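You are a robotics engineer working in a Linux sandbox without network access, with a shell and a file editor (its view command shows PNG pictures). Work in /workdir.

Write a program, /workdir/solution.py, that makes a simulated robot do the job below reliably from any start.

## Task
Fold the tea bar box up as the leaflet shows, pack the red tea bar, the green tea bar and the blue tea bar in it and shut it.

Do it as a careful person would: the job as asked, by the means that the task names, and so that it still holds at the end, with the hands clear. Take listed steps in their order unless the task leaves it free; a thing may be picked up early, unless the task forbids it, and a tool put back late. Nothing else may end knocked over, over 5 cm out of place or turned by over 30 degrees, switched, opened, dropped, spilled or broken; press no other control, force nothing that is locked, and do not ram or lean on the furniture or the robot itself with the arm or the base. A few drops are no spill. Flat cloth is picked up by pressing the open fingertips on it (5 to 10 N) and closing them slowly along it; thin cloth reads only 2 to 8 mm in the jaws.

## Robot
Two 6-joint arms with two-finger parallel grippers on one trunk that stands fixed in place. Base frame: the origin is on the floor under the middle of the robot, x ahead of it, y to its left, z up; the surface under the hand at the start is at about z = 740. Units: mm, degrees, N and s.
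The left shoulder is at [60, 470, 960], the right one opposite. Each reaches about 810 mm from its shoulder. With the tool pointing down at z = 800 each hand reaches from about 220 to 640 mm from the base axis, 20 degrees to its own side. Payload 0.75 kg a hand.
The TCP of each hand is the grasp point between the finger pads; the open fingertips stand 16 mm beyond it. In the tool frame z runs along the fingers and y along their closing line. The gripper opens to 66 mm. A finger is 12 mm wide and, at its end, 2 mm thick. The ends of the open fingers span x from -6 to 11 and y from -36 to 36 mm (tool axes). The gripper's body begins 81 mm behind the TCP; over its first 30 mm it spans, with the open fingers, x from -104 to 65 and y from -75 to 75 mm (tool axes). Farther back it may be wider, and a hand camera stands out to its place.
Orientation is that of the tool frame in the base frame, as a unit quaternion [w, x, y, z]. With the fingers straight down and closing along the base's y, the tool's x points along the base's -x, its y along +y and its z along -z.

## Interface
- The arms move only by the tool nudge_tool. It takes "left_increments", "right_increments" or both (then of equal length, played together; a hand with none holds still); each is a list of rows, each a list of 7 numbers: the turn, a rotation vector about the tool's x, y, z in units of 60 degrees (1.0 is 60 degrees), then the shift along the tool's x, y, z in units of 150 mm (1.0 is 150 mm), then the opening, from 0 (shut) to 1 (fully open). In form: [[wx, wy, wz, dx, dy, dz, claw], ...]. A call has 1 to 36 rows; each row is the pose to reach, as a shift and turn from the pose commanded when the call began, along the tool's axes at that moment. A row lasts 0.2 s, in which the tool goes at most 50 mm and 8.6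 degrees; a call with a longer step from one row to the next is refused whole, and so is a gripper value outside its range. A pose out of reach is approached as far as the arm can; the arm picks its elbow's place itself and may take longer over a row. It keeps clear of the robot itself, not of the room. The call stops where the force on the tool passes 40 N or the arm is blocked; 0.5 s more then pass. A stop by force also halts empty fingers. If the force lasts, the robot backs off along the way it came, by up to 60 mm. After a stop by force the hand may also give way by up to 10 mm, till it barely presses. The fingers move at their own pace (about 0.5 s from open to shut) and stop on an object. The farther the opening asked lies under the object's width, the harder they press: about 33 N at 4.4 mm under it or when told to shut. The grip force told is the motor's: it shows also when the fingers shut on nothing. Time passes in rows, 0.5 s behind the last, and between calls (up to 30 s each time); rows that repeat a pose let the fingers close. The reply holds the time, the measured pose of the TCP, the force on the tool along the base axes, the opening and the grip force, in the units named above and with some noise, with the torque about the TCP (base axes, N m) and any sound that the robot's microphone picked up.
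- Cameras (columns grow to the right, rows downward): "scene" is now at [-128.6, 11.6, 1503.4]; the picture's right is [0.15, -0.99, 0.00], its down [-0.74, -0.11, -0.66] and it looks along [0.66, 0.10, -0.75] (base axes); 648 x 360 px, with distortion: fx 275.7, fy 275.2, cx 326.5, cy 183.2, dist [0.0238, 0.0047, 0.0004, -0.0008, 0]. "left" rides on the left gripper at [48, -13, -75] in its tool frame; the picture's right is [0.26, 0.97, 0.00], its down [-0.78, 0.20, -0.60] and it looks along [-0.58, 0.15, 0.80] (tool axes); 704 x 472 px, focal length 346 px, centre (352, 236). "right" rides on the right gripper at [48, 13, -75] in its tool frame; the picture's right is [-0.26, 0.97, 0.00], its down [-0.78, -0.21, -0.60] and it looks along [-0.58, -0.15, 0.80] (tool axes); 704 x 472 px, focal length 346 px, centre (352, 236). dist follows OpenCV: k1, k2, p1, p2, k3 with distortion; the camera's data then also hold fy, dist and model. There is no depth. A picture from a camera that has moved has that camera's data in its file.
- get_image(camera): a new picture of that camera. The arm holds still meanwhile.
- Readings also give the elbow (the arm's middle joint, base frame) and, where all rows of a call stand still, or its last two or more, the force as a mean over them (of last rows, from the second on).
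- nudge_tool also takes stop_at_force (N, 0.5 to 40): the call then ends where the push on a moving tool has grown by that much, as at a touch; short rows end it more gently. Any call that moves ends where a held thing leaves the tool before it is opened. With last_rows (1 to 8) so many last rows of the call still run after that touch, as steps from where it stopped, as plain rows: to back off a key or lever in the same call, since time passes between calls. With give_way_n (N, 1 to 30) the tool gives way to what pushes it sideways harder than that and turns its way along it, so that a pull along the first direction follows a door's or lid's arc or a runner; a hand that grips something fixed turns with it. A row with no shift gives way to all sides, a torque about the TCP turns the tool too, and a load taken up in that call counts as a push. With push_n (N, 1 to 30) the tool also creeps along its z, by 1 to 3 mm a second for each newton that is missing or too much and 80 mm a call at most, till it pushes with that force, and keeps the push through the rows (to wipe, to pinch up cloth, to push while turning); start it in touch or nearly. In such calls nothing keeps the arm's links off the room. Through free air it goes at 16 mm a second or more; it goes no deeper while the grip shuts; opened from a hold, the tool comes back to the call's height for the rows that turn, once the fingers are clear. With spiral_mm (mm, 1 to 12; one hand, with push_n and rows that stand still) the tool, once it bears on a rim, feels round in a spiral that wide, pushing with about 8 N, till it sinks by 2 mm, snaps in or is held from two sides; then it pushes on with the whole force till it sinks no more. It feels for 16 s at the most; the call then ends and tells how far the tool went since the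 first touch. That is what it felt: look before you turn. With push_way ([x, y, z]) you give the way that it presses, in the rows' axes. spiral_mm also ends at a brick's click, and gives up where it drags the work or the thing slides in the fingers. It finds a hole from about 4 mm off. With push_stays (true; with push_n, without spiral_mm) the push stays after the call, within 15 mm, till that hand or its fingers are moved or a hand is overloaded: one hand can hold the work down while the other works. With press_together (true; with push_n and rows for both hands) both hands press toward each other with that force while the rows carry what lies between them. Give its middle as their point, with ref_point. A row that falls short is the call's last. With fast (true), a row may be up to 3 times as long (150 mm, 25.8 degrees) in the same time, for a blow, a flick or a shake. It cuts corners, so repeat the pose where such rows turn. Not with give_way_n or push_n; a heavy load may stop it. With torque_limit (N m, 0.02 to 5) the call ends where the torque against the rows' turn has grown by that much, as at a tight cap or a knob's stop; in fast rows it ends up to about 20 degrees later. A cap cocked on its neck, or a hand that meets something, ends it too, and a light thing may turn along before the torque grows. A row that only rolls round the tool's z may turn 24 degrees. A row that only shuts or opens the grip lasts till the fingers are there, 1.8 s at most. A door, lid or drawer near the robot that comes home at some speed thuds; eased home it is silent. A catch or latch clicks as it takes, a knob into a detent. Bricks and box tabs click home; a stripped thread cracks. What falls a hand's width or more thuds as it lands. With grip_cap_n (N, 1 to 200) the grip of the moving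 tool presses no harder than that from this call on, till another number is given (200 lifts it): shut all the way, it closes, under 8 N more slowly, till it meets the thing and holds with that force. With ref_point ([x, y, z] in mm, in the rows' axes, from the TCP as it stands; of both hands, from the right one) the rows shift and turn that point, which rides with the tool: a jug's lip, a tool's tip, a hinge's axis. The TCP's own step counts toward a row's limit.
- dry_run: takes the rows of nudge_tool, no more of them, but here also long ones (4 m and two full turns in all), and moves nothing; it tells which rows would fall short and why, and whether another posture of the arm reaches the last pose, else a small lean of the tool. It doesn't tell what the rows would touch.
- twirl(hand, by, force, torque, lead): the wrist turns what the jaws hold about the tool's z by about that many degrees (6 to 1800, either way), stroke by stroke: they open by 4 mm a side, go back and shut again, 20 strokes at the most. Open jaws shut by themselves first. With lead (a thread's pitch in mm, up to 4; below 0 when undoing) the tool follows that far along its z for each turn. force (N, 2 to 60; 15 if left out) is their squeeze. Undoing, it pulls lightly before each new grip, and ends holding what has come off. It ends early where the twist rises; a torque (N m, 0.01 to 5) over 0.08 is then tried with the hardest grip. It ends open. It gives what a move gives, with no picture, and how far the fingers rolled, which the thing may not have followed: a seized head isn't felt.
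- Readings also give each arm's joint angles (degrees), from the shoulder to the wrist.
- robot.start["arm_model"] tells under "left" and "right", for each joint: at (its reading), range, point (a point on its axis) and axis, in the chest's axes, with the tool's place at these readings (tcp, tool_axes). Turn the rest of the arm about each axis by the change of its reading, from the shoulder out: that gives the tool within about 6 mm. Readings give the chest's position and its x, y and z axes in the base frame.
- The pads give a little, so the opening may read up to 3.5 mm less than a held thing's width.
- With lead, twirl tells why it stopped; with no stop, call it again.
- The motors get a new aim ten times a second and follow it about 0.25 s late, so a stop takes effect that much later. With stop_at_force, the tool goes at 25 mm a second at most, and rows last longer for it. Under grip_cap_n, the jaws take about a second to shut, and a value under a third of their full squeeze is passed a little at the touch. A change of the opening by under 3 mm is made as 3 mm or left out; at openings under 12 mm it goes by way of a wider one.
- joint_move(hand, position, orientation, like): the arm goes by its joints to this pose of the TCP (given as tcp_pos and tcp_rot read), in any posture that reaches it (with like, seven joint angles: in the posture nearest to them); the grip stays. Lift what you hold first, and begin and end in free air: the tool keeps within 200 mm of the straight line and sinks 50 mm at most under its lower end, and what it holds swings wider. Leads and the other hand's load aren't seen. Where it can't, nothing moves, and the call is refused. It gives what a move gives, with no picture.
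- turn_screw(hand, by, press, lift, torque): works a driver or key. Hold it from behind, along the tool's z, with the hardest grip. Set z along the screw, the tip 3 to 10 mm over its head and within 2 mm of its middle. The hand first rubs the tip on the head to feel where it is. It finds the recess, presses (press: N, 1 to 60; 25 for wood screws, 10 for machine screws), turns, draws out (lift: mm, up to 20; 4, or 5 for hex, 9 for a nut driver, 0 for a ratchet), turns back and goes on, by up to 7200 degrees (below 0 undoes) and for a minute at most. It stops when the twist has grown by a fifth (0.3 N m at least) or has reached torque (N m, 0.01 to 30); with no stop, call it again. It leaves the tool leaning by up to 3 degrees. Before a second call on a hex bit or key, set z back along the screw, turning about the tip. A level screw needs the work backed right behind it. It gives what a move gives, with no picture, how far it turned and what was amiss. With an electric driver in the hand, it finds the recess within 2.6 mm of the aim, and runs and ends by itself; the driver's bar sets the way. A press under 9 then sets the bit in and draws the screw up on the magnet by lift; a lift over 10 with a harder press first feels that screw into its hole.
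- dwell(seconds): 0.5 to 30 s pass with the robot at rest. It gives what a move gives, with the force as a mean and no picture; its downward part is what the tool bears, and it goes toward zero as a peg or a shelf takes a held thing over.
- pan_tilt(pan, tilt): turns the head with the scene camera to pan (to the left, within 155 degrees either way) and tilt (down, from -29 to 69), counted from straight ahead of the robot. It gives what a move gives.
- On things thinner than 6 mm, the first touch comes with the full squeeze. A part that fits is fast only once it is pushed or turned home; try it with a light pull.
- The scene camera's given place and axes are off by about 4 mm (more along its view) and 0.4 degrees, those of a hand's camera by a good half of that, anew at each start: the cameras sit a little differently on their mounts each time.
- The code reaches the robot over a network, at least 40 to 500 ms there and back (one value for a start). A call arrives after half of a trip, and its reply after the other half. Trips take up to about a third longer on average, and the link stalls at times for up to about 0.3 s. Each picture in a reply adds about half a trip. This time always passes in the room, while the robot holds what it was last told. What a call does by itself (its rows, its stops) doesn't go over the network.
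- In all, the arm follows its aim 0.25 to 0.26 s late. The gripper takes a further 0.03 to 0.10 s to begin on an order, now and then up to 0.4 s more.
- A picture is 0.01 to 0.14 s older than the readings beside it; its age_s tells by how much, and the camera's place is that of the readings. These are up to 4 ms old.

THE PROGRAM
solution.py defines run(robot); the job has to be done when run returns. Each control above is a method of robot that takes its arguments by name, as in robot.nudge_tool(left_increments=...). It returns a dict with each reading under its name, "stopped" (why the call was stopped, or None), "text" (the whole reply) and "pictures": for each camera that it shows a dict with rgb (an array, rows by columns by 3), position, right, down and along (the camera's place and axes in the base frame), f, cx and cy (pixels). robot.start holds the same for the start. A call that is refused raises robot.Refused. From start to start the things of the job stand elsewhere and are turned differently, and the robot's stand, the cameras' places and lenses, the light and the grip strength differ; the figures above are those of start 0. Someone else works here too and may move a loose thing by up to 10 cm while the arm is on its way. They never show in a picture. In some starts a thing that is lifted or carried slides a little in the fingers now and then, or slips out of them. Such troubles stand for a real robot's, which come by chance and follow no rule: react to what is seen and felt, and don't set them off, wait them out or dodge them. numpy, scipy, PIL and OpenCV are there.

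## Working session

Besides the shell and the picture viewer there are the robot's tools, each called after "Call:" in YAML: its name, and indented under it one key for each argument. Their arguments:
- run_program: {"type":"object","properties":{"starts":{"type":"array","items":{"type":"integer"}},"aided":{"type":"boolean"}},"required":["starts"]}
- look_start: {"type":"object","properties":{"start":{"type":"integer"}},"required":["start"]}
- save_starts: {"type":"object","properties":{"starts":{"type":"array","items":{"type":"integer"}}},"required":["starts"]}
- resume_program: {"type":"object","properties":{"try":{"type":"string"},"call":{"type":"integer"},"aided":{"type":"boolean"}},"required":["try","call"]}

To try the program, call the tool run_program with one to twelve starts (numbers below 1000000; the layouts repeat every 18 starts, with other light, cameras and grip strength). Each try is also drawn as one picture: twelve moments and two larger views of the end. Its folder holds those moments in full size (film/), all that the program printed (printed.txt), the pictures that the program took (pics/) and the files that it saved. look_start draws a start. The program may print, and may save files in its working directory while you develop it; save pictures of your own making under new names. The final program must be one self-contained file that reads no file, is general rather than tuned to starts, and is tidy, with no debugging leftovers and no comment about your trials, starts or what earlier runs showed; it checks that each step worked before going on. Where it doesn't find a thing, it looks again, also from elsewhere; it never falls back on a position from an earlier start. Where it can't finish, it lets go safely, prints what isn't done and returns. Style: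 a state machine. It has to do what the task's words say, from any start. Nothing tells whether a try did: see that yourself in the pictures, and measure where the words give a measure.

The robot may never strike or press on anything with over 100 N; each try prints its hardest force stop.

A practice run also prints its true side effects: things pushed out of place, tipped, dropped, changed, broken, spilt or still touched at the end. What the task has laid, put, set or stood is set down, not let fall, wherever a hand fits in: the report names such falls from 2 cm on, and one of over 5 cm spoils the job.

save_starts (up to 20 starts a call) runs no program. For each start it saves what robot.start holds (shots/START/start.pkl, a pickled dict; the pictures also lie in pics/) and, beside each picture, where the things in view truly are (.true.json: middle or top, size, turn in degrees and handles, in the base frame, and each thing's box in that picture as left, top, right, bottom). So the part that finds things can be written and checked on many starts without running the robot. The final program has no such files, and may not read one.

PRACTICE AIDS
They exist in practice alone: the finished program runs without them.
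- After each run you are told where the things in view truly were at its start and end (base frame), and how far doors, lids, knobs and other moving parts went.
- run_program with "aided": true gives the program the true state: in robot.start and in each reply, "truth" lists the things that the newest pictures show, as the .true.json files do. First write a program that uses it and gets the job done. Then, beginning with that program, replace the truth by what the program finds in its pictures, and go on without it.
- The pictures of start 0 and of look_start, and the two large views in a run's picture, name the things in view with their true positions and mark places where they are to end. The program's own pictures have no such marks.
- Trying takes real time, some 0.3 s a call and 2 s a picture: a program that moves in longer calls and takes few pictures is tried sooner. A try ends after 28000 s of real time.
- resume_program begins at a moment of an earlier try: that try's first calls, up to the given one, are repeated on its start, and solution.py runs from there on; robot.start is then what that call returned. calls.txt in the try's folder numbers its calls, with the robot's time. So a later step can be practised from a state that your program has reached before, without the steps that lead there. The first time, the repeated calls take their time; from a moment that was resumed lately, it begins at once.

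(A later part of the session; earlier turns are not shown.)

```bash
cd /workdir; cat src/b_things.py src/d_hands.py
```

```text
# ------------------------------------------------------------------ things

Panel = namedtuple("Panel", "parent hinge outward outline")
Contour = namedtuple("Contour", "owner points along outward")
CARD = 3.0
BAR = vec(85, 38, 18)


def mirrored(half):
    return half + [(-x, y) for x, y in half[::-1]]


def blank_panels():
    """The panels of the flat blank. x runs along the front wall, y from the front wall to the lid."""
    panels = {
        "base": Panel(None, None, None, mirrored([(86.5, -71.6), (86.5, 71.6)])),
        "front wall": Panel("base", (0, -71.6), -Y, mirrored([(87.5, -116.6), (87.5, -71.6)])),
        "wall top": Panel("front wall", (0, -116.6), -Y, mirrored([(83.5, -123.4), (83.5, -116.6)])),
        "inner wall": Panel("wall top", (0, -123.4), -Y, mirrored(
            [(30, -165.5), (32, -168.5), (62, -168.5), (64, -165.5), (80.5, -165.5), (83.5, -123.4)])),
        "back wall": Panel("base", (0, 71.6), Y, mirrored([(86.5, 71.6), (86.5, 116.6)])),
        "lid": Panel("back wall", (0, 116.6), Y, mirrored([(82, 116.6), (82, 249.2)])),
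        "flap": Panel("lid", (0, 249.2), Y, mirrored([(77.5, 249.2), (65, 286)])),
    }
    for end, s in (("near", -1), ("far", 1)):
        for name, parent, hinge, outward, outline in (
                (" side", "base", (86.5, 0), s * X, [(86.5, -68.2), (131.5, -68.2), (131.5, 68.2), (86.5, 68.2)]),
                (" front ear", end + " side", (109, -68.2), -Y,
                 [(89, -126), (120, -126), (130, -107), (130, -68.2), (89, -68.2)]),
                (" back ear", end + " side", (109, 68.2), Y,
                 [(89.6, 68.2), (130, 68.2), (130, 100), (120, 120.7), (89.6, 120.7)]),
                (" wing", "lid", (82, 183), s * X, [(82, 123.3), (89, 125), (96, 129.5), (103, 137), (111, 148),
                                                    (119, 163), (119, 229), (82, 243)])):
            outline = [(s * x, y) for x, y in outline][::s]
            panels[end + name] = Panel(parent, (s * hinge[0], hinge[1]), outward, outline)
    return panels


PANELS = blank_panels()


def spaced(a, b, gap=6.0):
    """Points along a line, clear of its ends."""
    length = np.linalg.norm(b - a)
    return np.linspace(a, b, int(length / gap) + 2)[1:-1]


class Slabs:
    """A thing made of flat slabs, each a counterclockwise outline with a thickness and a frame."""

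    def __init__(self, outlines, thickness):
        self.outlines = [np.c_[outline, np.zeros(len(outline))] for outline in outlines]
        self.thickness = thickness
        rim = [(k, point, unit(b - a)) for k, outline in enumerate(self.outlines)
               for a, b in zip(outline, np.roll(outline, -1, 0)) for point in spaced(a, b)]
        self.owner, self.points, self.along = map(np.array, zip(*rim))

    def contour(self, frames, eye):
        """The points of the slabs' edges that bound each slab as seen from the eye."""
        eyes = np.array([frame.inverse() @ eye for frame in frames])[self.owner]
        outward = np.cross(self.along, Z)
        facing = ((eyes - self.points) * outward).sum(1) > 0
        parts = []
        for seen, z, way in ((eyes[:, 2] > self.thickness, self.thickness, Z), (eyes[:, 2] < 0, 0, -Z)):
            edge = seen != facing
            parts.append((self.owner[edge], self.points[edge] + z * Z, self.along[edge], outward[edge] + way))
        return Contour(*map(np.concatenate, zip(*parts)))

    def polygons(self, frames):
        """Polygons that together cover the slabs from any side."""
        for frame, outline in zip(frames, self.outlines):
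            low, high = frame @ outline, frame @ (outline + self.thickness * Z)
            yield low
            yield high
            yield from np.stack([low, high, np.roll(high, 1, 0), np.roll(low, 1, 0)], 1)


class Box:
    """Where the box lies and how far each crease is folded."""

    shape = Slabs([panel.outline for panel in PANELS.values()], CARD)
    colour = "card"

    def __init__(self, place, angles=None):
        self.place = np.array(place, float)
        self.angles = dict(angles or dict.fromkeys(list(PANELS)[1:], 0.0))

    @property
    def pose(self):
        return lying(self.place)

    def panel_poses(self, angles=None):
        """For each panel, what takes points of the flat blank to where the panel has them."""
        poses = {"base": self.pose}
        for name, angle in {**self.angles, **(angles or {})}.items():
            panel = PANELS[name]
            poses[name] = poses[panel.parent]
            if angle:
                R, hinge = turn(vec(panel.outward[1], -panel.outward[0], 0) * angle), vec(*panel.hinge, CARD / 2)
                poses[name] = poses[name] @ Pose(hinge - R @ hinge, R)
        return poses

    def frames(self):
        return list(self.panel_poses().values())

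    def profile(self, names, angles, y, depth=0.0):
        """Where a line of the blank lies, out from and above the first of a run of creases, at those angles."""
        point = self.panel_poses(dict(zip(names, angles)))[names[-1]] @ vec(0, y, depth)
        return (self.crease(names[0]).inverse() @ point)[[0, 2]]

    def crease(self, name, along=0.0):
        """The frame of a crease: x out along the unfolded panel, y along the crease, z to the inner face."""
        panel = PANELS[name]
        R = np.array([panel.outward, np.cross(Z, panel.outward), Z]).T
        return self.panel_poses()[panel.parent] @ Pose(vec(*panel.hinge, 0) + R[:, 1] * along, R)


class Bar:
    """A tea bar that lies flat; x runs along it."""

    shape = Slabs([mirrored([(BAR[0] / 2, -BAR[1] / 2), (BAR[0] / 2, BAR[1] / 2)])], BAR[2])

    def __init__(self, colour, place, floor=TABLE_Z):
        self.colour, self.place, self.floor = colour, np.array(place, float), floor

    @property
    def pose(self):
        return lying(self.place, self.floor)

    @property
    def corners(self):
        return self.pose @ self.shape.outlines[0]

    def is_hemmed_by(self, other):
        """Whether another bar lies where the fingers have to come down to grip this one."""
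        fingers = self.pose @ np.array([(x, y, 0) for x in (-12, 0, 12) for y in (-37, -25, 25, 37)], float)
        return (abs(other.pose.inverse() @ fingers)[:, :2] < BAR[:2] / 2).all(1).any()

    def frames(self):
        return [self.pose]


class Fingers:
    """The ends of a hand's fully open fingers, as its own camera sees them."""

    colour = "dark"
    EDGES = (((7.95, 35.65, 16), (12.1, 44.05, -4), (1, 1, 0)),
             ((-1.75, 33, 16), (7.95, 33, 16), (0, -1, 1)),
             ((-1.75, 33, 16), (-8.9, 34.95, -4), (-1, -1, 0)))

    def __init__(self, view):
        self.view = view
        self.shape = self

    def frames(self):
        return [self.view.tool]

    @staticmethod
    def contour(frames, eye):
        edge = []
        for s in (1, -1):
            for a, b, outward in Fingers.EDGES:
                a, b, outward = np.array([a, b, outward]) * [1, s, 1]
                edge += [(0, point, unit(b - a), outward) for point in spaced(a, b, 2.0)]
        return Contour(*map(np.array, zip(*edge)))

    @staticmethod
    def polygons(frames):
        return []


# ------------------------------------------------------------------ moves

PLATFORM = vec(165, 850)  # x and z of the front edge of the robot's own platform
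BODY = np.array([(x, y, -77) for x in (-32, 27) for y in (-75, 75)]
                + [(-104, y, -95) for y in (-26, 26)] + [(65, y, -66) for y in (-26, 26)], float)
PAD_X, PAD_HALF_WIDTH = 2.5, 6.0


def leaning(closing, x=0.0, y=0.0):
    """Tool orientation with the hand leaning toward +x and +y by those angles."""
    return tool_axes(-vec(sin(x) / cos(x), sin(y) / cos(y), 1), closing)


def fingertip(point, normal, axes, opening=0.0, finger=0):
    """The tool pose in which one fingertip (+1 or -1) or both (0) rest on a plane at a point."""
    middle = vec(PAD_X, finger * (opening / 2 + 1), TIP)
    half = vec(PAD_HALF_WIDTH, 1 if finger else opening / 2 + 2, 0)
    return Pose(point + normal * (abs(normal @ axes) @ half) - axes @ middle, axes)


class Across:
    """Tool poses that close across a crease, given by where a pad's end is, out from the crease and above it."""

    def __init__(self, frame, closing):
        self.frame = frame
        self.out = frame.R[:, 0]
        self.sense = 1 if self.out @ closing < 0 else -1

    def __call__(self, point, tilt, opening=0.0, outer=False, lean=0.0):
        """A tilt above 0 leans the hand in over the crease, a lean above 0 along it to the robot's left."""
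        R = turn(-X * lean * np.sign(self.frame.R[1, 1])) @ tool_axes([sin(tilt), 0, -cos(tilt)], -self.sense * X)
        pad = vec(PAD_X, self.sense * opening / (-2 if outer else 2), TIP)
        return self.frame @ Pose(vec(point[0], 0, point[1] + PAD_HALF_WIDTH * abs(sin(lean))) - R @ pad, R)

    def split(self, v):
        """A vector's parts out from the crease and up."""
        return (v @ self.frame.R)[[0, 2]]

    def towards(self, angle):
        """The direction of a panel that is folded by that angle."""
        return cos(angle) * self.out + sin(angle) * self.frame.R[:, 2]


class Hands(Mover):
    """The moves that the job's steps are made of."""

    def __init__(self, robot):
        super().__init__(robot)
        self.clutter = np.zeros(PLAN.shape[:2], np.uint8)

    def awkwardness(self, hand, pose):
        """What speaks against a pose; infinite if the arm can't well take it or the hand has no room there."""
        q = self.arms[hand].inverse(pose, Arm.EASY)
        body = pose @ BODY
        gap = np.linalg.norm(np.maximum(body[:, [0, 2]] - PLATFORM, 0), axis=1).min()
        if q is None or q[2] < 30 or q[4] < 14 or abs(q[5]) > 160 or gap < 18 or body[:, 2].min() < TABLE_Z + 22:
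            return np.inf
        cells = (body[None, :, :2] - PLAN[0, 0, :2])[..., ::-1] / PLAN_STEP
        return abs(q[5] - Arm.EASY[5]) / 20 + 2 * max(0, 46 - q[2]) + 10 * sample(self.clutter, cells).sum()

    def route(self, hand, *poses):
        """Rows through free air: the fingertips go straight, and the hand turns as its joints do."""
        arm = self.arms[hand]
        rows, q = [arm.target], arm.aim + arm.offset
        for pose in poses:
            new, tips = arm.inverse(pose, Arm.EASY), (rows[-1] @ (TIP * Z), pose @ (TIP * Z))
            if new is None:
                raise Trouble(f"the {hand} hand can't reach {np.round(pose.p)}")
            count = int(max(np.linalg.norm(tips[1] - tips[0]) / 50, abs(new - q).max() / 15)) + 1
            for t in np.arange(1, count + 1) / count:
                straight = arm.forward(q + (new - q) * t)
                row = straight.shifted(tips[0] + (tips[1] - tips[0]) * t - straight @ (TIP * Z))
                rows.append(straight if arm.inverse(row, q) is None else row)
            rows.append(pose)
            q = new
        return rows[1:]

    def anchor(self, hand):
        """In free air, makes the commanded pose known again after a stop."""
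        if self.arms[hand].adrift:
            self.jump(hand, self.arms[hand].target)

    def travel(self, hand, *poses, opening=None):
        self.anchor(hand)
        self.play(hand, self.route(hand, *poses), opening, free=True, fast=True)

    def approach(self, hand, pose, opening, back=60 * Z, via=(), within=2.0):
        """Comes to a pose from where `back` points, and trims the hand onto it."""
        self.anchor(hand)
        above, near = pose.shifted(back), pose.shifted(6 * unit(back))
        rows = self.route(hand, *via, above) + between(above, near, 25, 8) + between(near, pose, 4, 8)
        self.play(hand, rows, opening, free=True, fast=True)
        if np.linalg.norm(self.arms[hand].miss) > 12:
            raise Trouble(f"the {hand} hand met something on its way")
        self.settle(hand, within)

    def press(self, hand, pose, force, opening, above=60, via=()):
        """Sets the fingertips down and keeps them pressing."""
        arm = self.arms[hand]
        self.approach(hand, pose.shifted(5 * Z), opening, above * Z, via, 3)
        self.play(hand, [pose.shifted(z * Z) for z in (2.5, 0, -2, -1, 0)],
                  pushes=[-share * force * Z for share in (0, 0, 0, 0.4, 0.8)])
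        for _ in range(3):
            missing = force - arm.force[2]
            if abs(arm.miss[2]) > 6:
                raise Trouble(f"the {hand} hand did not touch down where it should")
            if abs(missing) < 3.5:
                break
            arm.push = arm.push - np.clip(0.8 * missing, -0.3 * force, 0.5 * force) * Z
            self.go(hand, pose)

    def lift(self, hand, height=75):
        """Stops pressing and takes the fingertips straight up to that height over the table."""
        arm = self.arms[hand]
        arm.push, arm.strain = np.zeros(3), np.zeros(6)
        if hand == self.holder:
            self.holder = None
        rise = TABLE_Z + height - (arm.target @ (TIP * Z))[2]
        if rise > 4:
            self.go(hand, arm.target.shifted(2 * Z), arm.target.shifted(rise * Z))

    def set_down(self, hand):
        """Lowers what a hand carries till it rests on something."""
        arm, self.carrying = self.arms[hand], False
        height = (arm.target @ (TIP * Z))[2] - TABLE_Z
        with suppress(Trouble):
            self.go(hand, arm.target.shifted((4 - height) * Z), mm=5, stop_at_force=8)

    def insist(self, hand, within, limit):
        """Works against a load till the hand is on its target or the force has reached the limit."""
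        arm = self.arms[hand]
        for _ in range(3):
            if np.linalg.norm(arm.miss) < within or np.linalg.norm(arm.force) > limit:
                break
            self.stiffen(hand, limit)
            self.play(hand, [arm.target])

    def follow(self, hand, poses, openings, chunk=3, within=2.5, limit=24):
        """Follows a path against a load, a few poses at a time."""
        openings = np.broadcast_to(openings, len(poses))
        for k in range(0, len(poses), chunk):
            self.play(hand, poses[k:k + chunk], openings[k:k + chunk])
            self.insist(hand, within, limit)
        self.arms[hand].strain = np.zeros(6)

    def drag_path(self, hand, thing, spots, goal, opening):
        """The easiest path on which both fingertips rest on one of the spots of a thing till it is at the goal, or None."""
        move = goal - thing.place
        frames = [lying(p) for p in np.linspace(thing.place, goal, int(np.hypot(*move[:2]) / 18 + abs(move[2]) / 4) + 3)]
        touches = [(abs(lean) / 2 + 20 * rank, fingertip(spot, Z, turn(Z * yaw) @ leaning(Y, lean), opening))
                   for rank, spot in enumerate(spots) for yaw in range(0, 360, 30)
                   for lean in (-44, -37, -28, -15, 0, 15, 28, 37)]
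        costs = [cost + sum(self.awkwardness(hand, frame @ touch) for frame in (frames[0], frames[-1]))
                 for cost, touch in touches]
        return [frame @ touches[np.argmin(costs)][1] for frame in frames] if min(costs) < np.inf else None

    def drag(self, paths, opening, force):
        """Presses the hands down at the start of their paths and slides what lies under them along."""
        steps = {}
        for hand, path in paths.items():
            if path is None:
                raise Trouble(f"the {hand} hand can't get at the thing")
            self.press(hand, path[0], force, opening)
        for hand, path in paths.items():
            arm, way = self.arms[hand], path[-1].p - path[0].p
            friction = 0.25 * force * way / max(np.linalg.norm(way), 20)
            steps[hand] = arm.steps(path[1:], [opening] * len(path), [arm.push + friction] * len(path))
        self.send(steps)
        for hand in paths:
            self.insist(hand, 4, 25)
        for hand in paths:
            self.lift(hand, 90)

    def lever(self, hand, across, length, top, force, tilt, opening, via=()):
        """Pushes a pad against the edge of a low panel, lifts the panel by that friction up to the angle `top` and
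        lets it down again. Returns whether the pad has stayed on the edge."""
        arm, out = self.arms[hand], across.out

        def at(angle, clear=0.0):
            return across(length * heading(angle) + [clear, 2 * sin(-tilt)], tilt, opening, outer=True)

        def caught(angle):
            return arm.force @ across.towards(angle) > 0.3 * force

        self.press(hand, at(0, 6), 14, opening, 15 if np.linalg.norm(arm.target.p - at(0).p) < 70 else 60, via)
        down, push = arm.push, 1.2 * force
        self.play(hand, [at(0, 4), at(0, 2)] + [at(0)] * 4,
                  pushes=[weight * down - share * push * out
                          for weight, share in zip((1, 1, 1, 1, 0.7, 0.45), (0.4, 0.8, 1, 1, 1, 1))])
        if caught(0):
            push += 1.2 * np.clip(force - arm.force @ out, -4, 8)
            angles = np.linspace(0, top, int(top / 8) + 2)[1:]
            self.play(hand, [at(0)] + [at(a) for a in angles],
                      pushes=[-push * out] + [-push * cos(a) * out - Z * max(0, force * sin(a) - 5) for a in angles])
        arm.push = np.zeros(3)
        if caught(top):
            self.play(hand, [at(top), at(top - 8, 7), at(top - 18, 10), at(18, 10)])
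            return True
        over = at(90, (arm.pose.p - at(90).p) @ out).shifted(10 * Z)
        self.play(hand, [over, over, at(90, length + 6).shifted(10 * Z)])
        return False
```

```bash
cd /workdir; sed -n 1,340p src/e_job.py
```

```text
# ------------------------------------------------------------------ the job

CLOSING = {"left": -X, "right": X}
PARKED = {"left": Pose([280, 400, 980], leaning(-X)), "right": Pose([290, -350, 970], leaning(X))}
SURVEY_VIEWS = {"left": [(X, 330, 330, 190), (Y, 280, 200, 170), (-X, 300, 150, 170)],
                "right": [(-X, 330, -170, 190), (Y, 300, -50, 170), (X, 330, 0, 170)]}
CLOSE_VIEWS = {"left": [(Y, -60, 230, 90, 30), (-X, 0, 150, 90, 25), (-X, 70, 50, 80, 12), (-X, -70, 30, 80, 0)],
               "right": [(Y, -60, -120, 80, -25), (X, -40, -30, 80, -25), (X, 60, -50, 80, -25), (X, -20, 60, 80, -28)]}
FRONT, BACK = ("front wall", "wall top", "inner wall"), ("back wall", "lid")
SLOTS = {"red": -50.0, "green": 50.0, "blue": 0.0}
WALL_Y, LID_Y = 66.0, -50.0  # where the box is put for the work on its walls and on its lid


def angle_path(keys, step):
    """Sets of angles from the first given one through those that lie beyond it, evenly spaced by their sum."""
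    keys = np.array([keys[0]] + [key for key in keys[1:] if sum(key) > sum(keys[0])], float)
    sums = keys.sum(1)
    return [vec(*(np.interp(total, sums, column) for column in keys.T))
            for total in np.linspace(sums[0], sums[-1], int((sums[-1] - sums[0]) / step) + 2)]


class Job:
    """The state machine. A state's method does its step, checks it and names the next state, or raises Trouble."""

    def __init__(self, robot):
        self.robot = robot
        self.hands = Hands(robot)
        self.arms = self.hands.arms
        self.eyes = Eyes(robot, self.arms)
        self.box = None
        self.room = None
        self.holding = None
        self.failures = Counter()

    def run(self, state="survey"):
        while state != "done":
            try:
                state = getattr(self, state)()
            except (Trouble, self.robot.Refused) as trouble:
                print(f"{state}: {trouble}")
                self.failures[state] += 1
                self.let_go()
                if self.failures[state] > 4:
                    print(f"Not done: {state} and what follows.")
                    return
        print("The box is folded, packed and shut.")

    # ---- states

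    def survey(self):
        """Finds the blank and the room on the table, and calibrates the arms on it."""
        for hand in HANDS:
            self.hands.jump(hand, PARKED[hand])
        self.robot.pan_tilt(pan=0, tilt=HEAD_TILT)
        self.box, scene = self.eyes.find_blank()
        views = [scene]
        for hand in HANDS:
            for closing, x, y, height in SURVEY_VIEWS[hand]:
                self.hands.travel(hand, Pose([x, y, TABLE_Z + height], leaning(closing)), opening=FULL_OPENING)
                views.append(self.eyes.look(hand))
            self.park(hand)
        self.eyes.calibrate(self.box, views)
        self.hands.clutter = clutter_in(scene)
        ahead = (self.hands.clutter > 0) & (abs(PLAN[..., 1] - 160) < 220)
        self.room = max(PLAN[ahead][:, 0].min(initial=700), 490)
        return "clear_table"

    def clear_table(self):
        """Slides the bars out of the place where the box is folded."""
        limit = max(535, (self.box.pose @ vec(131.5, -126, 0))[0] + 25)
        for _ in range(8):
            self.park("right")
            view = self.eyes.look("scene")
            bars = [self.find_bar(colour, view) for colour in SLOTS]
            bars = [bar for bar in bars if bar.corners[:, 1].max() > CLEAR_Y and bar.corners[:, 0].min() < limit]
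            if not bars:
                return "place_blank"
            self.slide_bar(view, *bars)
        raise Trouble("bars still lie in the way")

    def place_blank(self):
        """Slides the blank to where both hands reach all of it, and calibrates the arms there."""
        self.eyes.inspect(self.box)
        self.place_for("far side")
        views = []
        for hand in HANDS:
            for closing, x, y, height, lean in CLOSE_VIEWS[hand]:
                self.hands.travel(hand, self.box.pose @ Pose([x, y, height], leaning(closing, 0, lean)),
                                  opening=FULL_OPENING)
                views.append(self.eyes.look(hand))
            self.aside(hand)
        self.eyes.calibrate(self.box, views + [self.eyes.look("scene")])
        return "sides"

    def sides(self):
        for name in ("far side", "near side"):
            if self.box.angles[name] < 79:
                self.hold_for(name, "right", -18, lean=32, opening=64, force=27)
                self.fold_up(name, 34, -X, 45, 158 + 3 * self.failures["sides"], lean=12)
                ears = [name.replace("side", ear) for ear in ("front ear", "back ear")]
                self.check_fold({name: 86, ears[0]: -30, ears[1]: -30}, 79, "left")
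        return "front_ears"

    def front_ears(self):
        for name in ("near front ear", "far front ear"):
            if self.box.angles[name] < 68:
                self.hold_for(name, "left", 100, lean=25, opening=60, force=24)
                self.fold_ear("right", name, 152, 44)
                self.check_fold({name: 83}, 68, "right")
        return "back_ears"

    def back_ears(self):
        for name in ("far back ear", "near back ear"):
            if self.box.angles[name] < 80:
                self.hold_for(name, "right", -104, lean=8, opening=60, force=24)
                self.fold_ear("left", name, 172, 40)
                self.check_fold({name: 93}, 80, "left")
        return "front_wall"

    def front_wall(self):
        """Raises the front wall, rolls it over the ears and clicks its tabs into the base."""
        self.hold_for("front wall", "left", 30, lean=38, opening=0, force=24)
        across = Across(self.box.crease("front wall", -47), Y)
        if self.box.angles["front wall"] < 78 or self.folded(FRONT) < 230:
            self.roll_front(across)
        else:
            self.hands.approach("right", across((CARD / 2 - 17, 8), 2, 24), 24, 80 * Z)
        self.seat_front(across)
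        self.check_fold(dict(zip(FRONT, (90, 80, 100))), 78, "right", 1)
        if not self.hands.clicks:
            raise Trouble("the tabs have not clicked home")
        self.box.angles.update({"near side": 89, "far side": 89, "near front ear": 90, "far front ear": 90})
        return "wings"

    def wings(self):
        for name in ("near wing", "far wing"):
            if self.box.angles[name] < 82:
                self.hold_for(name, "right", 144, lean=28, opening=64, force=27)
                self.fold_up(name, 25, -X, 37, 174, lean=14, limit=18)
                self.check_fold({name: 92}, 82, "left")
        return "flap"

    def flap(self):
        """Creases the flap only so far that it will spring against the front wall and keep the lid shut."""
        self.hold_for("flap", "right", 144, lean=28, opening=64, force=27)
        self.fold_up("flap", 0, Y, 37, 108 + 6 * self.failures["flap"], tilts=(-5, -20))
        self.check_fold({"flap": 51}, 42, "left")
        return "back_wall"

    def back_wall(self):
        self.hold_for("back wall", "right", -22, lean=12, opening=30, force=26)
        self.eyes.inspect(self.box, BACK)
        if self.folded(BACK) < 11:
            self.lift_lid()
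            self.box.angles.update(zip(BACK, (15, 3)))
            self.eyes.inspect(self.box, BACK)
            if self.folded(BACK) < 11:
                raise Trouble("the lid has not come off the table")
        self.raise_back()
        self.check_fold(dict(zip(BACK, (41, 15))), 30)
        return "pack"

    def pack(self):
        self.release()
        self.park("left")
        for colour in SLOTS:
            for _ in range(8):
                self.park("right")
                view = self.eyes.inspect(self.box)[0]
                bar = self.find_bar(colour, view)
                if self.is_packed(bar):
                    break
                others = [self.eyes.find_bar(other, [view]) for other in SLOTS if other != colour]
                if self.grip_for(bar) is None or any(other and bar.is_hemmed_by(other) for other in others):
                    self.slide_bar(view, bar)
                elif self.take(bar):
                    self.put_in(bar)
            else:
                raise Trouble(f"the {colour} bar is not in the box")
        return "shut"

    def shut(self):
        self.eyes.inspect(self.box, BACK)
        if self.folded(BACK) < 160:
            self.tuck_lid()
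        else:
            self.hands.approach("left", self.behind_lid((90, self.folded(BACK) - 90), 30, -8), 0)
        self.press_lid()
        for hand in HANDS:
            self.aside(hand)
        self.hands.wait(4)
        self.box.angles.update(zip(BACK + ("flap",), (89, 91, 88)))
        self.eyes.inspect(self.box, BACK)
        if self.folded(BACK) < 160:
            self.box.angles.update(zip(BACK + ("flap",), (45, 42, 52)))
        if self.folded(BACK) < 174:
            raise Trouble("the lid has not stayed shut")
        return "done"

    # ---- getting ready for a step

    def park(self, hand):
        if np.linalg.norm(self.arms[hand].target.p - PARKED[hand].p) > 20:
            self.hands.travel(hand, PARKED[hand], opening=FULL_OPENING)

    def aside(self, hand):
        pose = Pose([0, 290, 170], leaning(-X, 0, 10)) if hand == "left" else Pose([0, -240, 150], leaning(X, 0, -10))
        pose = self.box.pose @ pose
        if self.hands.awkwardness(hand, pose) == np.inf:
            self.park(hand)
        elif np.linalg.norm(self.arms[hand].target.p - pose.p) > 100:
            self.hands.travel(hand, pose)

    def release(self):
        """Lifts the hand that holds the box down."""
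        if self.holding:
            self.hands.lift(self.holding[0], 85)
        self.holding = None

    def let_go(self):
        """Gets both hands free and out of the way."""
        holder, self.hands.holder, self.holding = self.hands.holder, None, None
        try:
            if self.hands.carrying:
                self.hands.set_down("right")
            for hand in sorted(HANDS, key=lambda name: name == holder):
                arm = self.arms[hand]
                arm.push, arm.strain = np.zeros(3), np.zeros(6)
                self.hands.play(hand, [arm.pose] * 2, min(arm.width + 8, FULL_OPENING), grip_cap_n=200)
                self.hands.lift(hand, 110)
            for hand in HANDS:
                self.park(hand)
        except (Trouble, self.robot.Refused) as trouble:
            print(f"While letting go: {trouble}")

    def place_for(self, name):
        """Slides the box to where the hands have room for a panel, between the platform and the leaflet."""
        if name in ("near wing", "far wing", "flap", "back wall"):
            low, high, level = 354, min(388, self.room - 134), LID_Y
        elif "far" in name:
            low, high, level = 330, min(388, self.room - 148), WALL_Y
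        else:
            low, high, level = 379 if "near" in name else 365, min(396, self.room - 120), WALL_Y
        goal = vec(np.clip(382, low + 6, max(low + 6, high - 6)), level, 0)
        for _ in range(4):
            x, y, yaw = self.box.place
            if low <= x <= max(high, low + 12) and abs(y - level) < 11 and abs(yaw) < 4.5:
                return
            self.slide_box(goal)
            self.eyes.inspect(self.box)
        raise Trouble("the box does not slide to its place")

    def slide_box(self, goal):
        """Turning the box takes both hands; one is enough to shift it, or to bring it within reach of both."""
        def path(hand, *spots):
            return self.hands.drag_path(hand, self.box, [vec(x, y, CARD) for x, y in spots], goal, 60)

        self.release()
        flat = self.box.angles["front wall"] < 20
        paths = {"left": path("left", (0, 183)), "right": path("right", (0, -95 if flat else -15))}
        if abs(self.box.place[2]) < 3 or None in paths.values():
            goal = vec(*goal[:2], self.box.place[2])
            paths = {"left": path("left", (0, 40), (50, 40)) if flat else path("left", (0, 5))}
        for hand in HANDS:
            self.aside(hand)
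        self.hands.drag(paths, 60, 14 if len(paths) == 1 else 11)
        self.box.place[:] = goal
        for hand in paths:
            self.aside(hand)

    def hold_for(self, name, hand, y, lean, opening, force):
        """Places the box for the work on a panel and holds it down with one hand."""
        self.place_for(name)
        if self.holding != (hand, y):
            self.release()
            self.aside(HANDS[hand == "left"])
            touch = fingertip(vec(0, y, CARD), Z, leaning(CLOSING[hand], 0, self.arms[hand].side * lean), opening)
            self.holding, place = (hand, y), self.box.place.copy()
            self.hands.press(hand, self.box.pose @ touch, force, opening, 80)
            self.hands.holder = hand
            self.eyes.inspect(self.box)
            if np.linalg.norm(self.box.place - place) > 10:
                raise Trouble("the box has moved")

    def folded(self, names):
        return sum(self.box.angles[name] for name in names)

    def check_fold(self, expected, least, hand=None, count=3):
        """Looks at a fold and those that go with it; an overfolded panel is given time to spring back."""
        name, angle = next(iter(expected.items()))
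        for _ in range(5):
            self.box.angles.update(expected)
            self.eyes.inspect(self.box, list(expected)[:count], [hand] if hand else [])
            if self.box.angles[name] < angle + 20:
                break
            self.hands.wait(4)
        else:
            self.box.angles.update(expected)
        if self.box.angles[name] < least:
            raise Trouble(f"the {name} stands at {self.box.angles[name]:.0f} degrees only")

    def detour(self, pose):
        """A way for the left hand to a pose that keeps it clear of the right hand."""
        now = self.arms["left"].target
        if np.linalg.norm(now.p - pose.p) < 100 or now.p[2] > TABLE_Z + 160:
            return []
        return [blend(now, pose, 0.5).shifted(45 * Y + 40 * Z)]

    # ---- folding

    def fold_up(self, name, y, closing, length, final, tilts=(-6, -6), lean=0.0, limit=31):
        """With the left hand, levers a panel off the table and bends it to `final`, from where it springs back."""
        hands, box, arm = self.hands, self.box, self.arms["left"]

        def crease():
            return Across(box.crease(name, y * PANELS[name].outward[0]), closing)

        for _ in range(5):
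            via = self.detour(crease()((length, 0), 0))
            if box.angles[name] > 24:
                break
            if hands.lever("left", crease(), length, 44, 16, tilts[0], FULL_OPENING, via):
                box.angles[name] = 15
                self.eyes.inspect(box)
                break
            self.eyes.inspect(box, [name], ["left"])
        else:
            raise Trouble(f"the finger slips off the {name}'s edge")
        across, first = crease(), box.angles[name]

        def edge(a):
            return length * heading(a) + CARD / 2 * (heading(a - 90) + [0, 1])

        def opening(a):
            return np.interp(a, [40, 105], [FULL_OPENING, 22])

        def behind(a, clear=0.0):
            tilt = np.interp(a, [40, 125], tilts)
```

```bash
cd /workdir; sed -n 340,660p src/e_job.py
```

```text
            tilt = np.interp(a, [40, 125], tilts)
            below = np.interp(a, [35, 70], [min(edge(first)[1] - 2, 7), 7])
            point = edge(a) - below * heading(max(a, 86 + tilt)) + clear * heading(max(a - 90, 0))
            return across(point, tilt, opening(a), True, np.interp(a, [40, 110], [0, lean]))

        def push(a):
            return -np.interp(a, [30, 80], [7, 0]) * across.towards(a) + (1 + a / 30) * across.towards(a + 90)

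        def reached():
            out, up = edge(aim) - 7 * heading(aim) + across.split(arm.miss)
            return np.degrees(np.arctan2(up - CARD / 2, out) + CARD / 2 / length) % 360

        if first > 24:
            hands.approach("left", behind(first, 10), opening(first), via=via)
        else:
            hands.go("left", behind(first, 9), behind(first, 6), mm=10)
        aim = min(final, 128)
        angles = np.linspace(first, aim, int((aim - first) / 11) + 2)
        hands.play("left", [behind(a) for a in (first, *angles)], [opening(a) for a in (first, first, *angles[:-1])],
                   [push(a) for a in (first, *angles)])
        for force in (6, 12, 17, 21, 24, 24, 24):
            if reached() > final - 3 or np.linalg.norm(arm.force) > limit:
                break
            aim = min(reached() + 9, final)
            hands.play("left", [behind(aim)], pushes=[force * across.towards(aim + 90)])
        arm.push = np.zeros(3)
        back = [behind(a, 2) for a in np.linspace(aim, max(0.57 * final + 1.5, 88), 5)]
        hands.play("left", back + between(back[-1], back[-1].shifted(60 * Z + 10 * across.out), 20, 8))

    def fold_ear(self, hand, name, final, radius):
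        """Sweeps an ear inward with one finger, then squeezes it toward its side between both."""
        panel, height = PANELS[name], 17
        side = PANELS[panel.parent]
        inward, along = -side.outward, panel.outward
        outer, axes = -np.sign(CLOSING[hand] @ inward), leaning(CLOSING[hand], 0, 24 * along[1])
        slant = cos(self.box.angles[panel.parent])
        hinge, spare = vec(side.hinge[0], panel.hinge[1], height) - inward * height * slant, max(28 * slant, 0)

        def behind(a, opening, finger, clear=0.0, r=radius):
            normal = along * sin(a) - inward * cos(a)
            point = hinge + r * (along * cos(a) + inward * sin(a)) + normal * (CARD / 2 + clear)
            return self.box.pose @ fingertip(point, normal, axes, opening, finger), opening

        def astride(a, gap, clear=0.0):
            return behind(a, min(FULL_OPENING, radius * sin(a) + CARD / 2 * (1 - cos(a)) + gap), -outer, clear)

        def play(rows):
            self.hands.play(hand, [pose for pose, _ in rows + rows[-1:]], [opening for _, opening in rows[:1] + rows])

        angle = self.box.angles[name]
        first = np.clip(angle, 0, 30)
        start = behind(first, 50, outer, 10 + spare - 58 * sin(min(angle, 0)))[0]
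        self.hands.approach(hand, start, 50, 55 * Z, self.detour(start) if hand == "left" else ())
        play([(pose, 50) for pose in between(start, behind(first, 50, outer)[0], 15, 8)]
             + [behind(a, np.interp(a, [10, 70], [50, 22]), outer) for a in np.linspace(first, 102, 8)[1:]]
             + [behind(102, opening, outer, 0, 34) for opening in (10, 0)])
        play([behind(84, opening, -outer, 0, 34) for opening in (0, 14, 28, 42, 56)]
             + [astride(a, np.interp(a, [90, 130, final], [13 + spare, 4 + spare, 0])) for a in np.linspace(96, final, 8)]
             + [astride(final, 0)])
        back = [astride(a, np.interp(a, [110, final], [20, 8]), 3) for a in np.linspace(final, 0.57 * final - 16.5, 6)]
        last, opening = back[-1]
        play(back + [(pose, opening) for pose in between(last, last.shifted(70 * Z), 35, 8)])

    def raise_front(self, across):
        """Levers the front wall off the table by its edge, then gets under it and stands it up.
        Returns the angles at which the finger then holds it."""
        hands, box, tilt = self.hands, self.box, -38
        for _ in range(6):
            if self.folded(FRONT) > 14:
                break
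            if hands.lever("right", Across(box.crease("wall top", -47), Y), 51.9, 60, 13, -14, 30):
                box.angles.update(zip(FRONT, (0, 15, 4)))
                break
            self.eyes.inspect(box, FRONT[1:2], ["right"])
        else:
            raise Trouble("the finger slips off the front wall's edge")
        first = vec(*(box.angles[name] for name in FRONT))
        low = min(box.profile(FRONT, first, -168.5)[1] - 3, 20)

        def behind(angles, squeeze):
            total = angles.sum()
            below = np.interp(total, [first.sum(), max(60, first.sum() + 1)], [low, 16])
            return across(box.profile(FRONT, angles, -168.5) - below * heading(max(total, 115 + tilt))
                          + (2 - squeeze) * heading(max(total - 90, 0)), tilt, np.interp(total, [85, 110], [0, 66]))

        if np.linalg.norm(self.arms["right"].target.p - behind(first, 0).p) > 70:
            hands.approach("right", behind(first, -14).shifted(15 * Z), 0, 40 * (Z + across.out), within=4)
        hands.go("right", behind(first, -14).shifted(15 * Z), behind(first, -8), mm=12, opening=0)
        path = angle_path([first, (92, max(first[1], 0) + 7, max(first[2], 0) + 4)], 9)
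        box.angles["front wall"] = 44
        hands.play("right", [behind(first, 0)] + [behind(a, np.interp(a.sum(), [40, 80], [5, 2])) for a in path],
                   [0] + [np.interp(a.sum(), [85, 110], [0, 66]) for a in path])
        return path[-1]

    def roll_front(self, across):
        """Stands the front wall up and, with the jaws astride it, bends its inner part over the ears and down."""
        hands, box, arm = self.hands, self.box, self.arms["right"]

        def astride(wall, top, inner, reach, tilt, gap, force):
            point = box.profile(FRONT, (wall, top, inner), -123.4 - reach, -1)
            opening = min(FULL_OPENING, (CARD / 2 + gap - point[0]) / cos(tilt))
            return across(point, tilt, opening), opening, -force * Z

        def bend(count, *goal):
            poses, openings, pushes = zip(*(astride(*key) for key in np.linspace(now, goal, count + 1)))
            hands.play("right", poses[1:] + poses[-1:], openings, pushes[1:] + pushes[-1:])
            now[:] = goal

        if self.folded(FRONT[1:]) < 60:
            now = [*self.raise_front(across), 31, -38, 30, 0]
            bend(5, 92, 42, 24, 33, -38, 24, 2)
            bend(4, 91, 52, 36, 33, -36, 0, 4)
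            hands.insist("right", 2.5, 12)
        else:
            now = [90, 52, 36, 33, -36, 0, 4]
            behind = [across((out, up), -38, FULL_OPENING, True) for out, up in ((44, 18), (20, 20), (CARD / 2, 24))]
            hands.approach("right", behind[0], FULL_OPENING, 50 * Z + 45 * across.out, within=4)
            hands.go("right", *behind[1:], mm=7)
            hands.go("right", astride(*now)[0], mm=5, opening=astride(*now)[1])
        box.angles.update(zip(FRONT, (48, 45, 30)))
        bend(7, 90, 56, 36, 8, -36, 0, 11)
        bend(3, 90, 88, 34, 8, -36, 0, 14 + 6 * min(self.failures["front_wall"], 2))
        arm.strain = np.zeros(6)
        bend(7, 90, 90, 42, 37, -5, 0, 3)
        arm.push = np.zeros(3)
        deep = (38, 18), (37, 13), (34, 9), (32, 6)
        hands.follow("right", [across((CARD / 2 - opening, height), 2, opening) for opening, height in deep],
                     [opening for opening, _ in deep], chunk=2, within=1.5, limit=16)

    def seat_front(self, across):
        """Squeezes the inner wall against the front wall and draws it down till its tabs click into the base."""
        hands, arm = self.hands, self.arms["right"]

        def pinch(opening, height):
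            return across((CARD / 2 - opening, height), 2, opening)

        openings = np.linspace(min(arm.opening, 29), 11, 7)
        hands.play("right", [pinch(opening, 8) for opening in (*openings, 10, 10, 10)],
                   (*openings[:4], 14, 8, 0, 0, 0, 0))
        for force in (10, 16, 22):
            if hands.clicks < 2 and arm.width < 14:
                arm.push = -force * Z
                hands.play("right", [pinch(10, height) for height in (6, 4, 3, 3, 3)], 0, grip_cap_n=7)
        arm.push, opening = np.zeros(3), max(arm.width, 9) + 13
        hands.play("right", [pinch(opening - 10, 4)] * 3 + [pinch(opening - 6, height) for height in (10, 30, 60, 90)],
                   opening, grip_cap_n=200)

    def lift_lid(self):
        """Lifts the lid by a wing and eases it back, which leaves room for a finger under it."""
        hands, box, arm = self.hands, self.box, self.arms["left"]

        def at(angles):
            axes = box.pose.R @ turn(X * (0.9 * angles.sum() - 25)) @ leaning(-X, 14)
            point = box.panel_poses(dict(zip(BACK, angles)))["lid"] @ vec(-78, 190, 17)
            return Pose(point - axes @ vec(PAD_X, 0, TIP), axes)

        first, top = vec(*(box.angles[name] for name in BACK)), (49.6, 12.4)
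        hands.approach("left", at(first), 30)
        hands.play("left", [arm.target] * 4, 0, grip_cap_n=10)
        hands.play("left", [at(a) for a in angle_path([first, top], 7)])
        hands.play("left", [at(a) for a in angle_path([(22, max(first[1], 1)), top], 9)[::-1]])
        away = arm.target.shifted(-60 * arm.target.R[:, 2])
        hands.play("left", [arm.target] * 2 + between(arm.target, away, 30, 8), 30, grip_cap_n=200)

    def behind_lid(self, angles, below, squeeze):
        """The pose in which the shut left hand lies against the lid's outside, that far from its free edge."""
        total, tilt = sum(angles), -45
        point = self.box.profile(BACK, angles, 250.7) - below * heading(max(total, 115 + tilt))
        return Across(self.box.crease("back wall"), Y)(point + (2 - squeeze) * heading(max(total - 90, 0)), tilt)

    def raise_back(self):
        """Pushes the lid up from below, then slides down its outside to stand the back wall against the ears."""
        hands, arm, out = self.hands, self.arms["left"], self.box.pose.R @ Y
        first = [self.box.angles[name] for name in BACK]
        start = self.behind_lid(first, 20, -10)
        hands.approach("left", start.shifted(60 * out + 30 * Z), 0, 80 * Z, within=5)
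        hands.go("left", start, mm=20)
        hands.play("left", [self.behind_lid(a, 20, 2) for a in angle_path([first, (54, 41)], 8)])
        below, wall, lid = np.array([(20, 54, 41), (72, 66, 39), (108, 76, 32), (136, 90, 17)]).T
        poses = [self.behind_lid((np.interp(b, below, wall), np.interp(b, below, lid)), b, 1)
                 for b in np.linspace(20, 136, 9)]
        hands.play("left", poses[:5])
        hands.follow("left", poses[5:], 0, chunk=4)
        hands.go("left", *(arm.target.shifted(y * out + z * Z) for y, z in ((30, 8), (110, 60), (170, 160))), mm=20)

    def tuck_lid(self):
        """The left hand swings the lid over, while the right one guides the flap in behind the front wall."""
        hands, box, left, right = self.hands, self.box, self.arms["left"], self.arms["right"]
        first, out = [box.angles[name] for name in BACK], box.pose.R @ Y

        def front(y, z):
            return box.pose @ fingertip(vec(0, y, z), -Y, leaning(Y, 0, -50))

        def lid(angle, wall=90):
            return self.behind_lid((wall, angle), 30, 1)

        hands.approach("right", front(-73, 32), 0, 35 * (Z - out))
        start = self.behind_lid(first, 30, -10)
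        hands.approach("left", start.shifted(50 * out + 10 * Z), 0, 50 * Z, within=5)
        hands.go("left", start, mm=20)
        keys = first, (80, min(first[1] + 8, 58)), (90, min(first[1] + 30, 62)), (90, 67)
        hands.play("left", [lid(b, a) for a, b in angle_path(keys, 8)])
        hands.go("right", front(-105, 35), front(-105, 80), front(-86, 88), free=True)
        right.push = 3 * out
        hands.go("right", front(-72, 76), front(-62, 66), mm=5)
        hands.go("right", front(-56, 64), mm=3)
        for angle, z in ((72, 56.5), (76, 54), (80, 54)):
            hands.send({"left": left.steps([lid(angle)] * 2, [0] * 2), "right": right.steps([front(-57, z)] * 2, [0] * 2)})
        hands.go("right", front(-52, 54), mm=2)
        right.push = np.zeros(3)
        hands.go("right", front(-100, 58), mm=10)

    def press_lid(self):
        hands, arm = self.hands, self.arms["left"]
        for angle in (84, 88, 92):
            hands.go("left", self.behind_lid((90, angle), 30, 1), mm=4)
        hands.go("left", arm.target.shifted(18 * Z), mm=3)
        hands.go("left", arm.target.shifted(60 * (self.box.pose.R @ Y + Z)))

    # ---- the bars

    def find_bar(self, colour, view):
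        """Finds a bar in a view of the scene or, failing that, from elsewhere."""
        def views():
            yield view
            for closing, x, y in ((Y, 280, -200), (-Y, 400, -200), (-X, 380, -150), (X, 380, -50)):
                self.hands.travel("right", Pose([x, y, TABLE_Z + 220], leaning(closing)), opening=FULL_OPENING)
                yield self.eyes.look("right")

        bar = self.eyes.find_bar(colour, views())
        if bar is None:
            raise Trouble(f"the {colour} bar is not to be seen")
        return bar

    def slide_bar(self, view, *bars):
        """Slides the one of these bars that has the freest way to a place where it can be taken."""
        plans = [free_spot(view, bar, self.arms["right"].points[1]) for bar in bars]
        best = np.argmin([cost for cost, _ in plans])
        spots = [vec(x, 0, BAR[2]) for x in (0, 24, -24)]
        try:
            self.hands.drag({"right": self.hands.drag_path("right", bars[best], spots, plans[best][1], 18)}, 18, 8)
        except Trouble as trouble:
            print(f"sliding the {bars[best].colour} bar: {trouble}")
            self.hands.lift("right")

    def is_packed(self, bar):
        x, y, _ = abs(self.box.pose.inverse() @ bar.corners).max(0)
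        return x < 80 and y < 62

    def grip_for(self, bar):
        """The easiest pose that grips a bar across its middle, or None."""
        depth = 12 if SLOTS[bar.colour] else 9
        grips = []
        for yaw in (0, 180):
            for lean in (0, 12, -12, 24, -24):
                axes = turn(Z * yaw) @ leaning(Y, lean)
                point = Z * (BAR[2] - depth + 0.5 * PAD_HALF_WIDTH * abs(sin(lean)))
                pose = bar.pose @ Pose(point - axes @ vec(PAD_X, 0, TIP), axes)
                stations = pose, pose.shifted(80 * Z), self.set_down_pose(bar, pose).shifted(56 * Z)
                cost = max(self.hands.awkwardness("right", station) for station in stations)
                grips.append((cost + abs(lean), pose))
        cost, pose = min(grips, key=lambda grip: grip[0])
        return pose if cost < 32 else None

    def take(self, bar):
        """Looks at a bar from close by and grips it; returns whether it is in the jaws."""
        hands, arm, grip = self.hands, self.arms["right"], self.grip_for(bar)
        hands.travel("right", grip.shifted(-75 * grip.R[:, 2]), opening=FULL_OPENING)
        if adjust([(self.eyes.look("right"), bar)], place_unknowns(bar, 10), (14, 8, 4, 3)) < 14:
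            return False
        grip = self.grip_for(bar) or grip
        try:
            hands.approach("right", grip, 58, -30 * grip.R[:, 2], within=1.3)
        except Trouble as trouble:
            print(f"taking the {bar.colour} bar: {trouble}")
        else:
            hands.play("right", [grip] * 2, 0, grip_cap_n=10)
            if abs(arm.width - BAR[1]) < 5:
                return True
        hands.play("right", [grip] * 2, 58, grip_cap_n=200)
        hands.lift("right")
        return False

    def set_down_pose(self, bar, grip):
        """The pose that holds a bar so gripped just over its place; beside a side, the hand leans away from it."""
        x, held = SLOTS[bar.colour], bar.pose.inverse() @ grip
        lean = -9 * np.sign(x)
        middle = vec(x, 4, CARD + 1 + BAR[1] / 2 * abs(sin(lean)))
        poses = [self.box.pose @ Pose(middle, turn(Y * lean) @ turn(Z * yaw)) @ held for yaw in (90, -90)]
        return max(poses, key=lambda pose: pose.R[:, 1] @ X)

    def put_in(self, bar):
        """Carries the gripped bar low over the table, lifts it over the front wall and sets it down in its place."""
        hands, arm, x = self.hands, self.arms["right"], SLOTS[bar.colour]
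        pose = self.set_down_pose(bar, arm.pose)
        above = pose.shifted(self.box.pose.R @ turn(-9 * np.sign(x) * Y) @ (55 * Z))
        gate = pose.shifted(self.box.pose.R @ vec(-x, -160, 0))
        height = 30 if (self.box.pose.inverse() @ bar.corners)[:, 1].max() < -90 else 58
        lifted = arm.target.shifted(height * Z)
        near, hands.carrying = blend(pose, above, 0.1), True
        held = hands.go("right", lifted, mm=10) \
            and hands.go("right", Pose([*gate.p[:2], lifted.p[2]], lifted.R)) \
            and hands.play("right", hands.route("right", gate.shifted(26 * Z))) \
            and hands.go("right", gate.shifted(56 * Z), above, free=True)
        if held:
            hands.settle("right", 1.5)
            held = hands.play("right", between(above, near, 15, 8) + between(near, pose, 3, 8))
        hands.carrying = False
        hands.play("right", [arm.target] * 2, min(arm.width + 5.5, 50), grip_cap_n=200)
        if held:
            hands.go("right", above)
        else:
            print(f"The {bar.colour} bar has slipped out of the jaws.")
        hands.lift("right", 90)


def run(robot):
    Job(robot).run()
```

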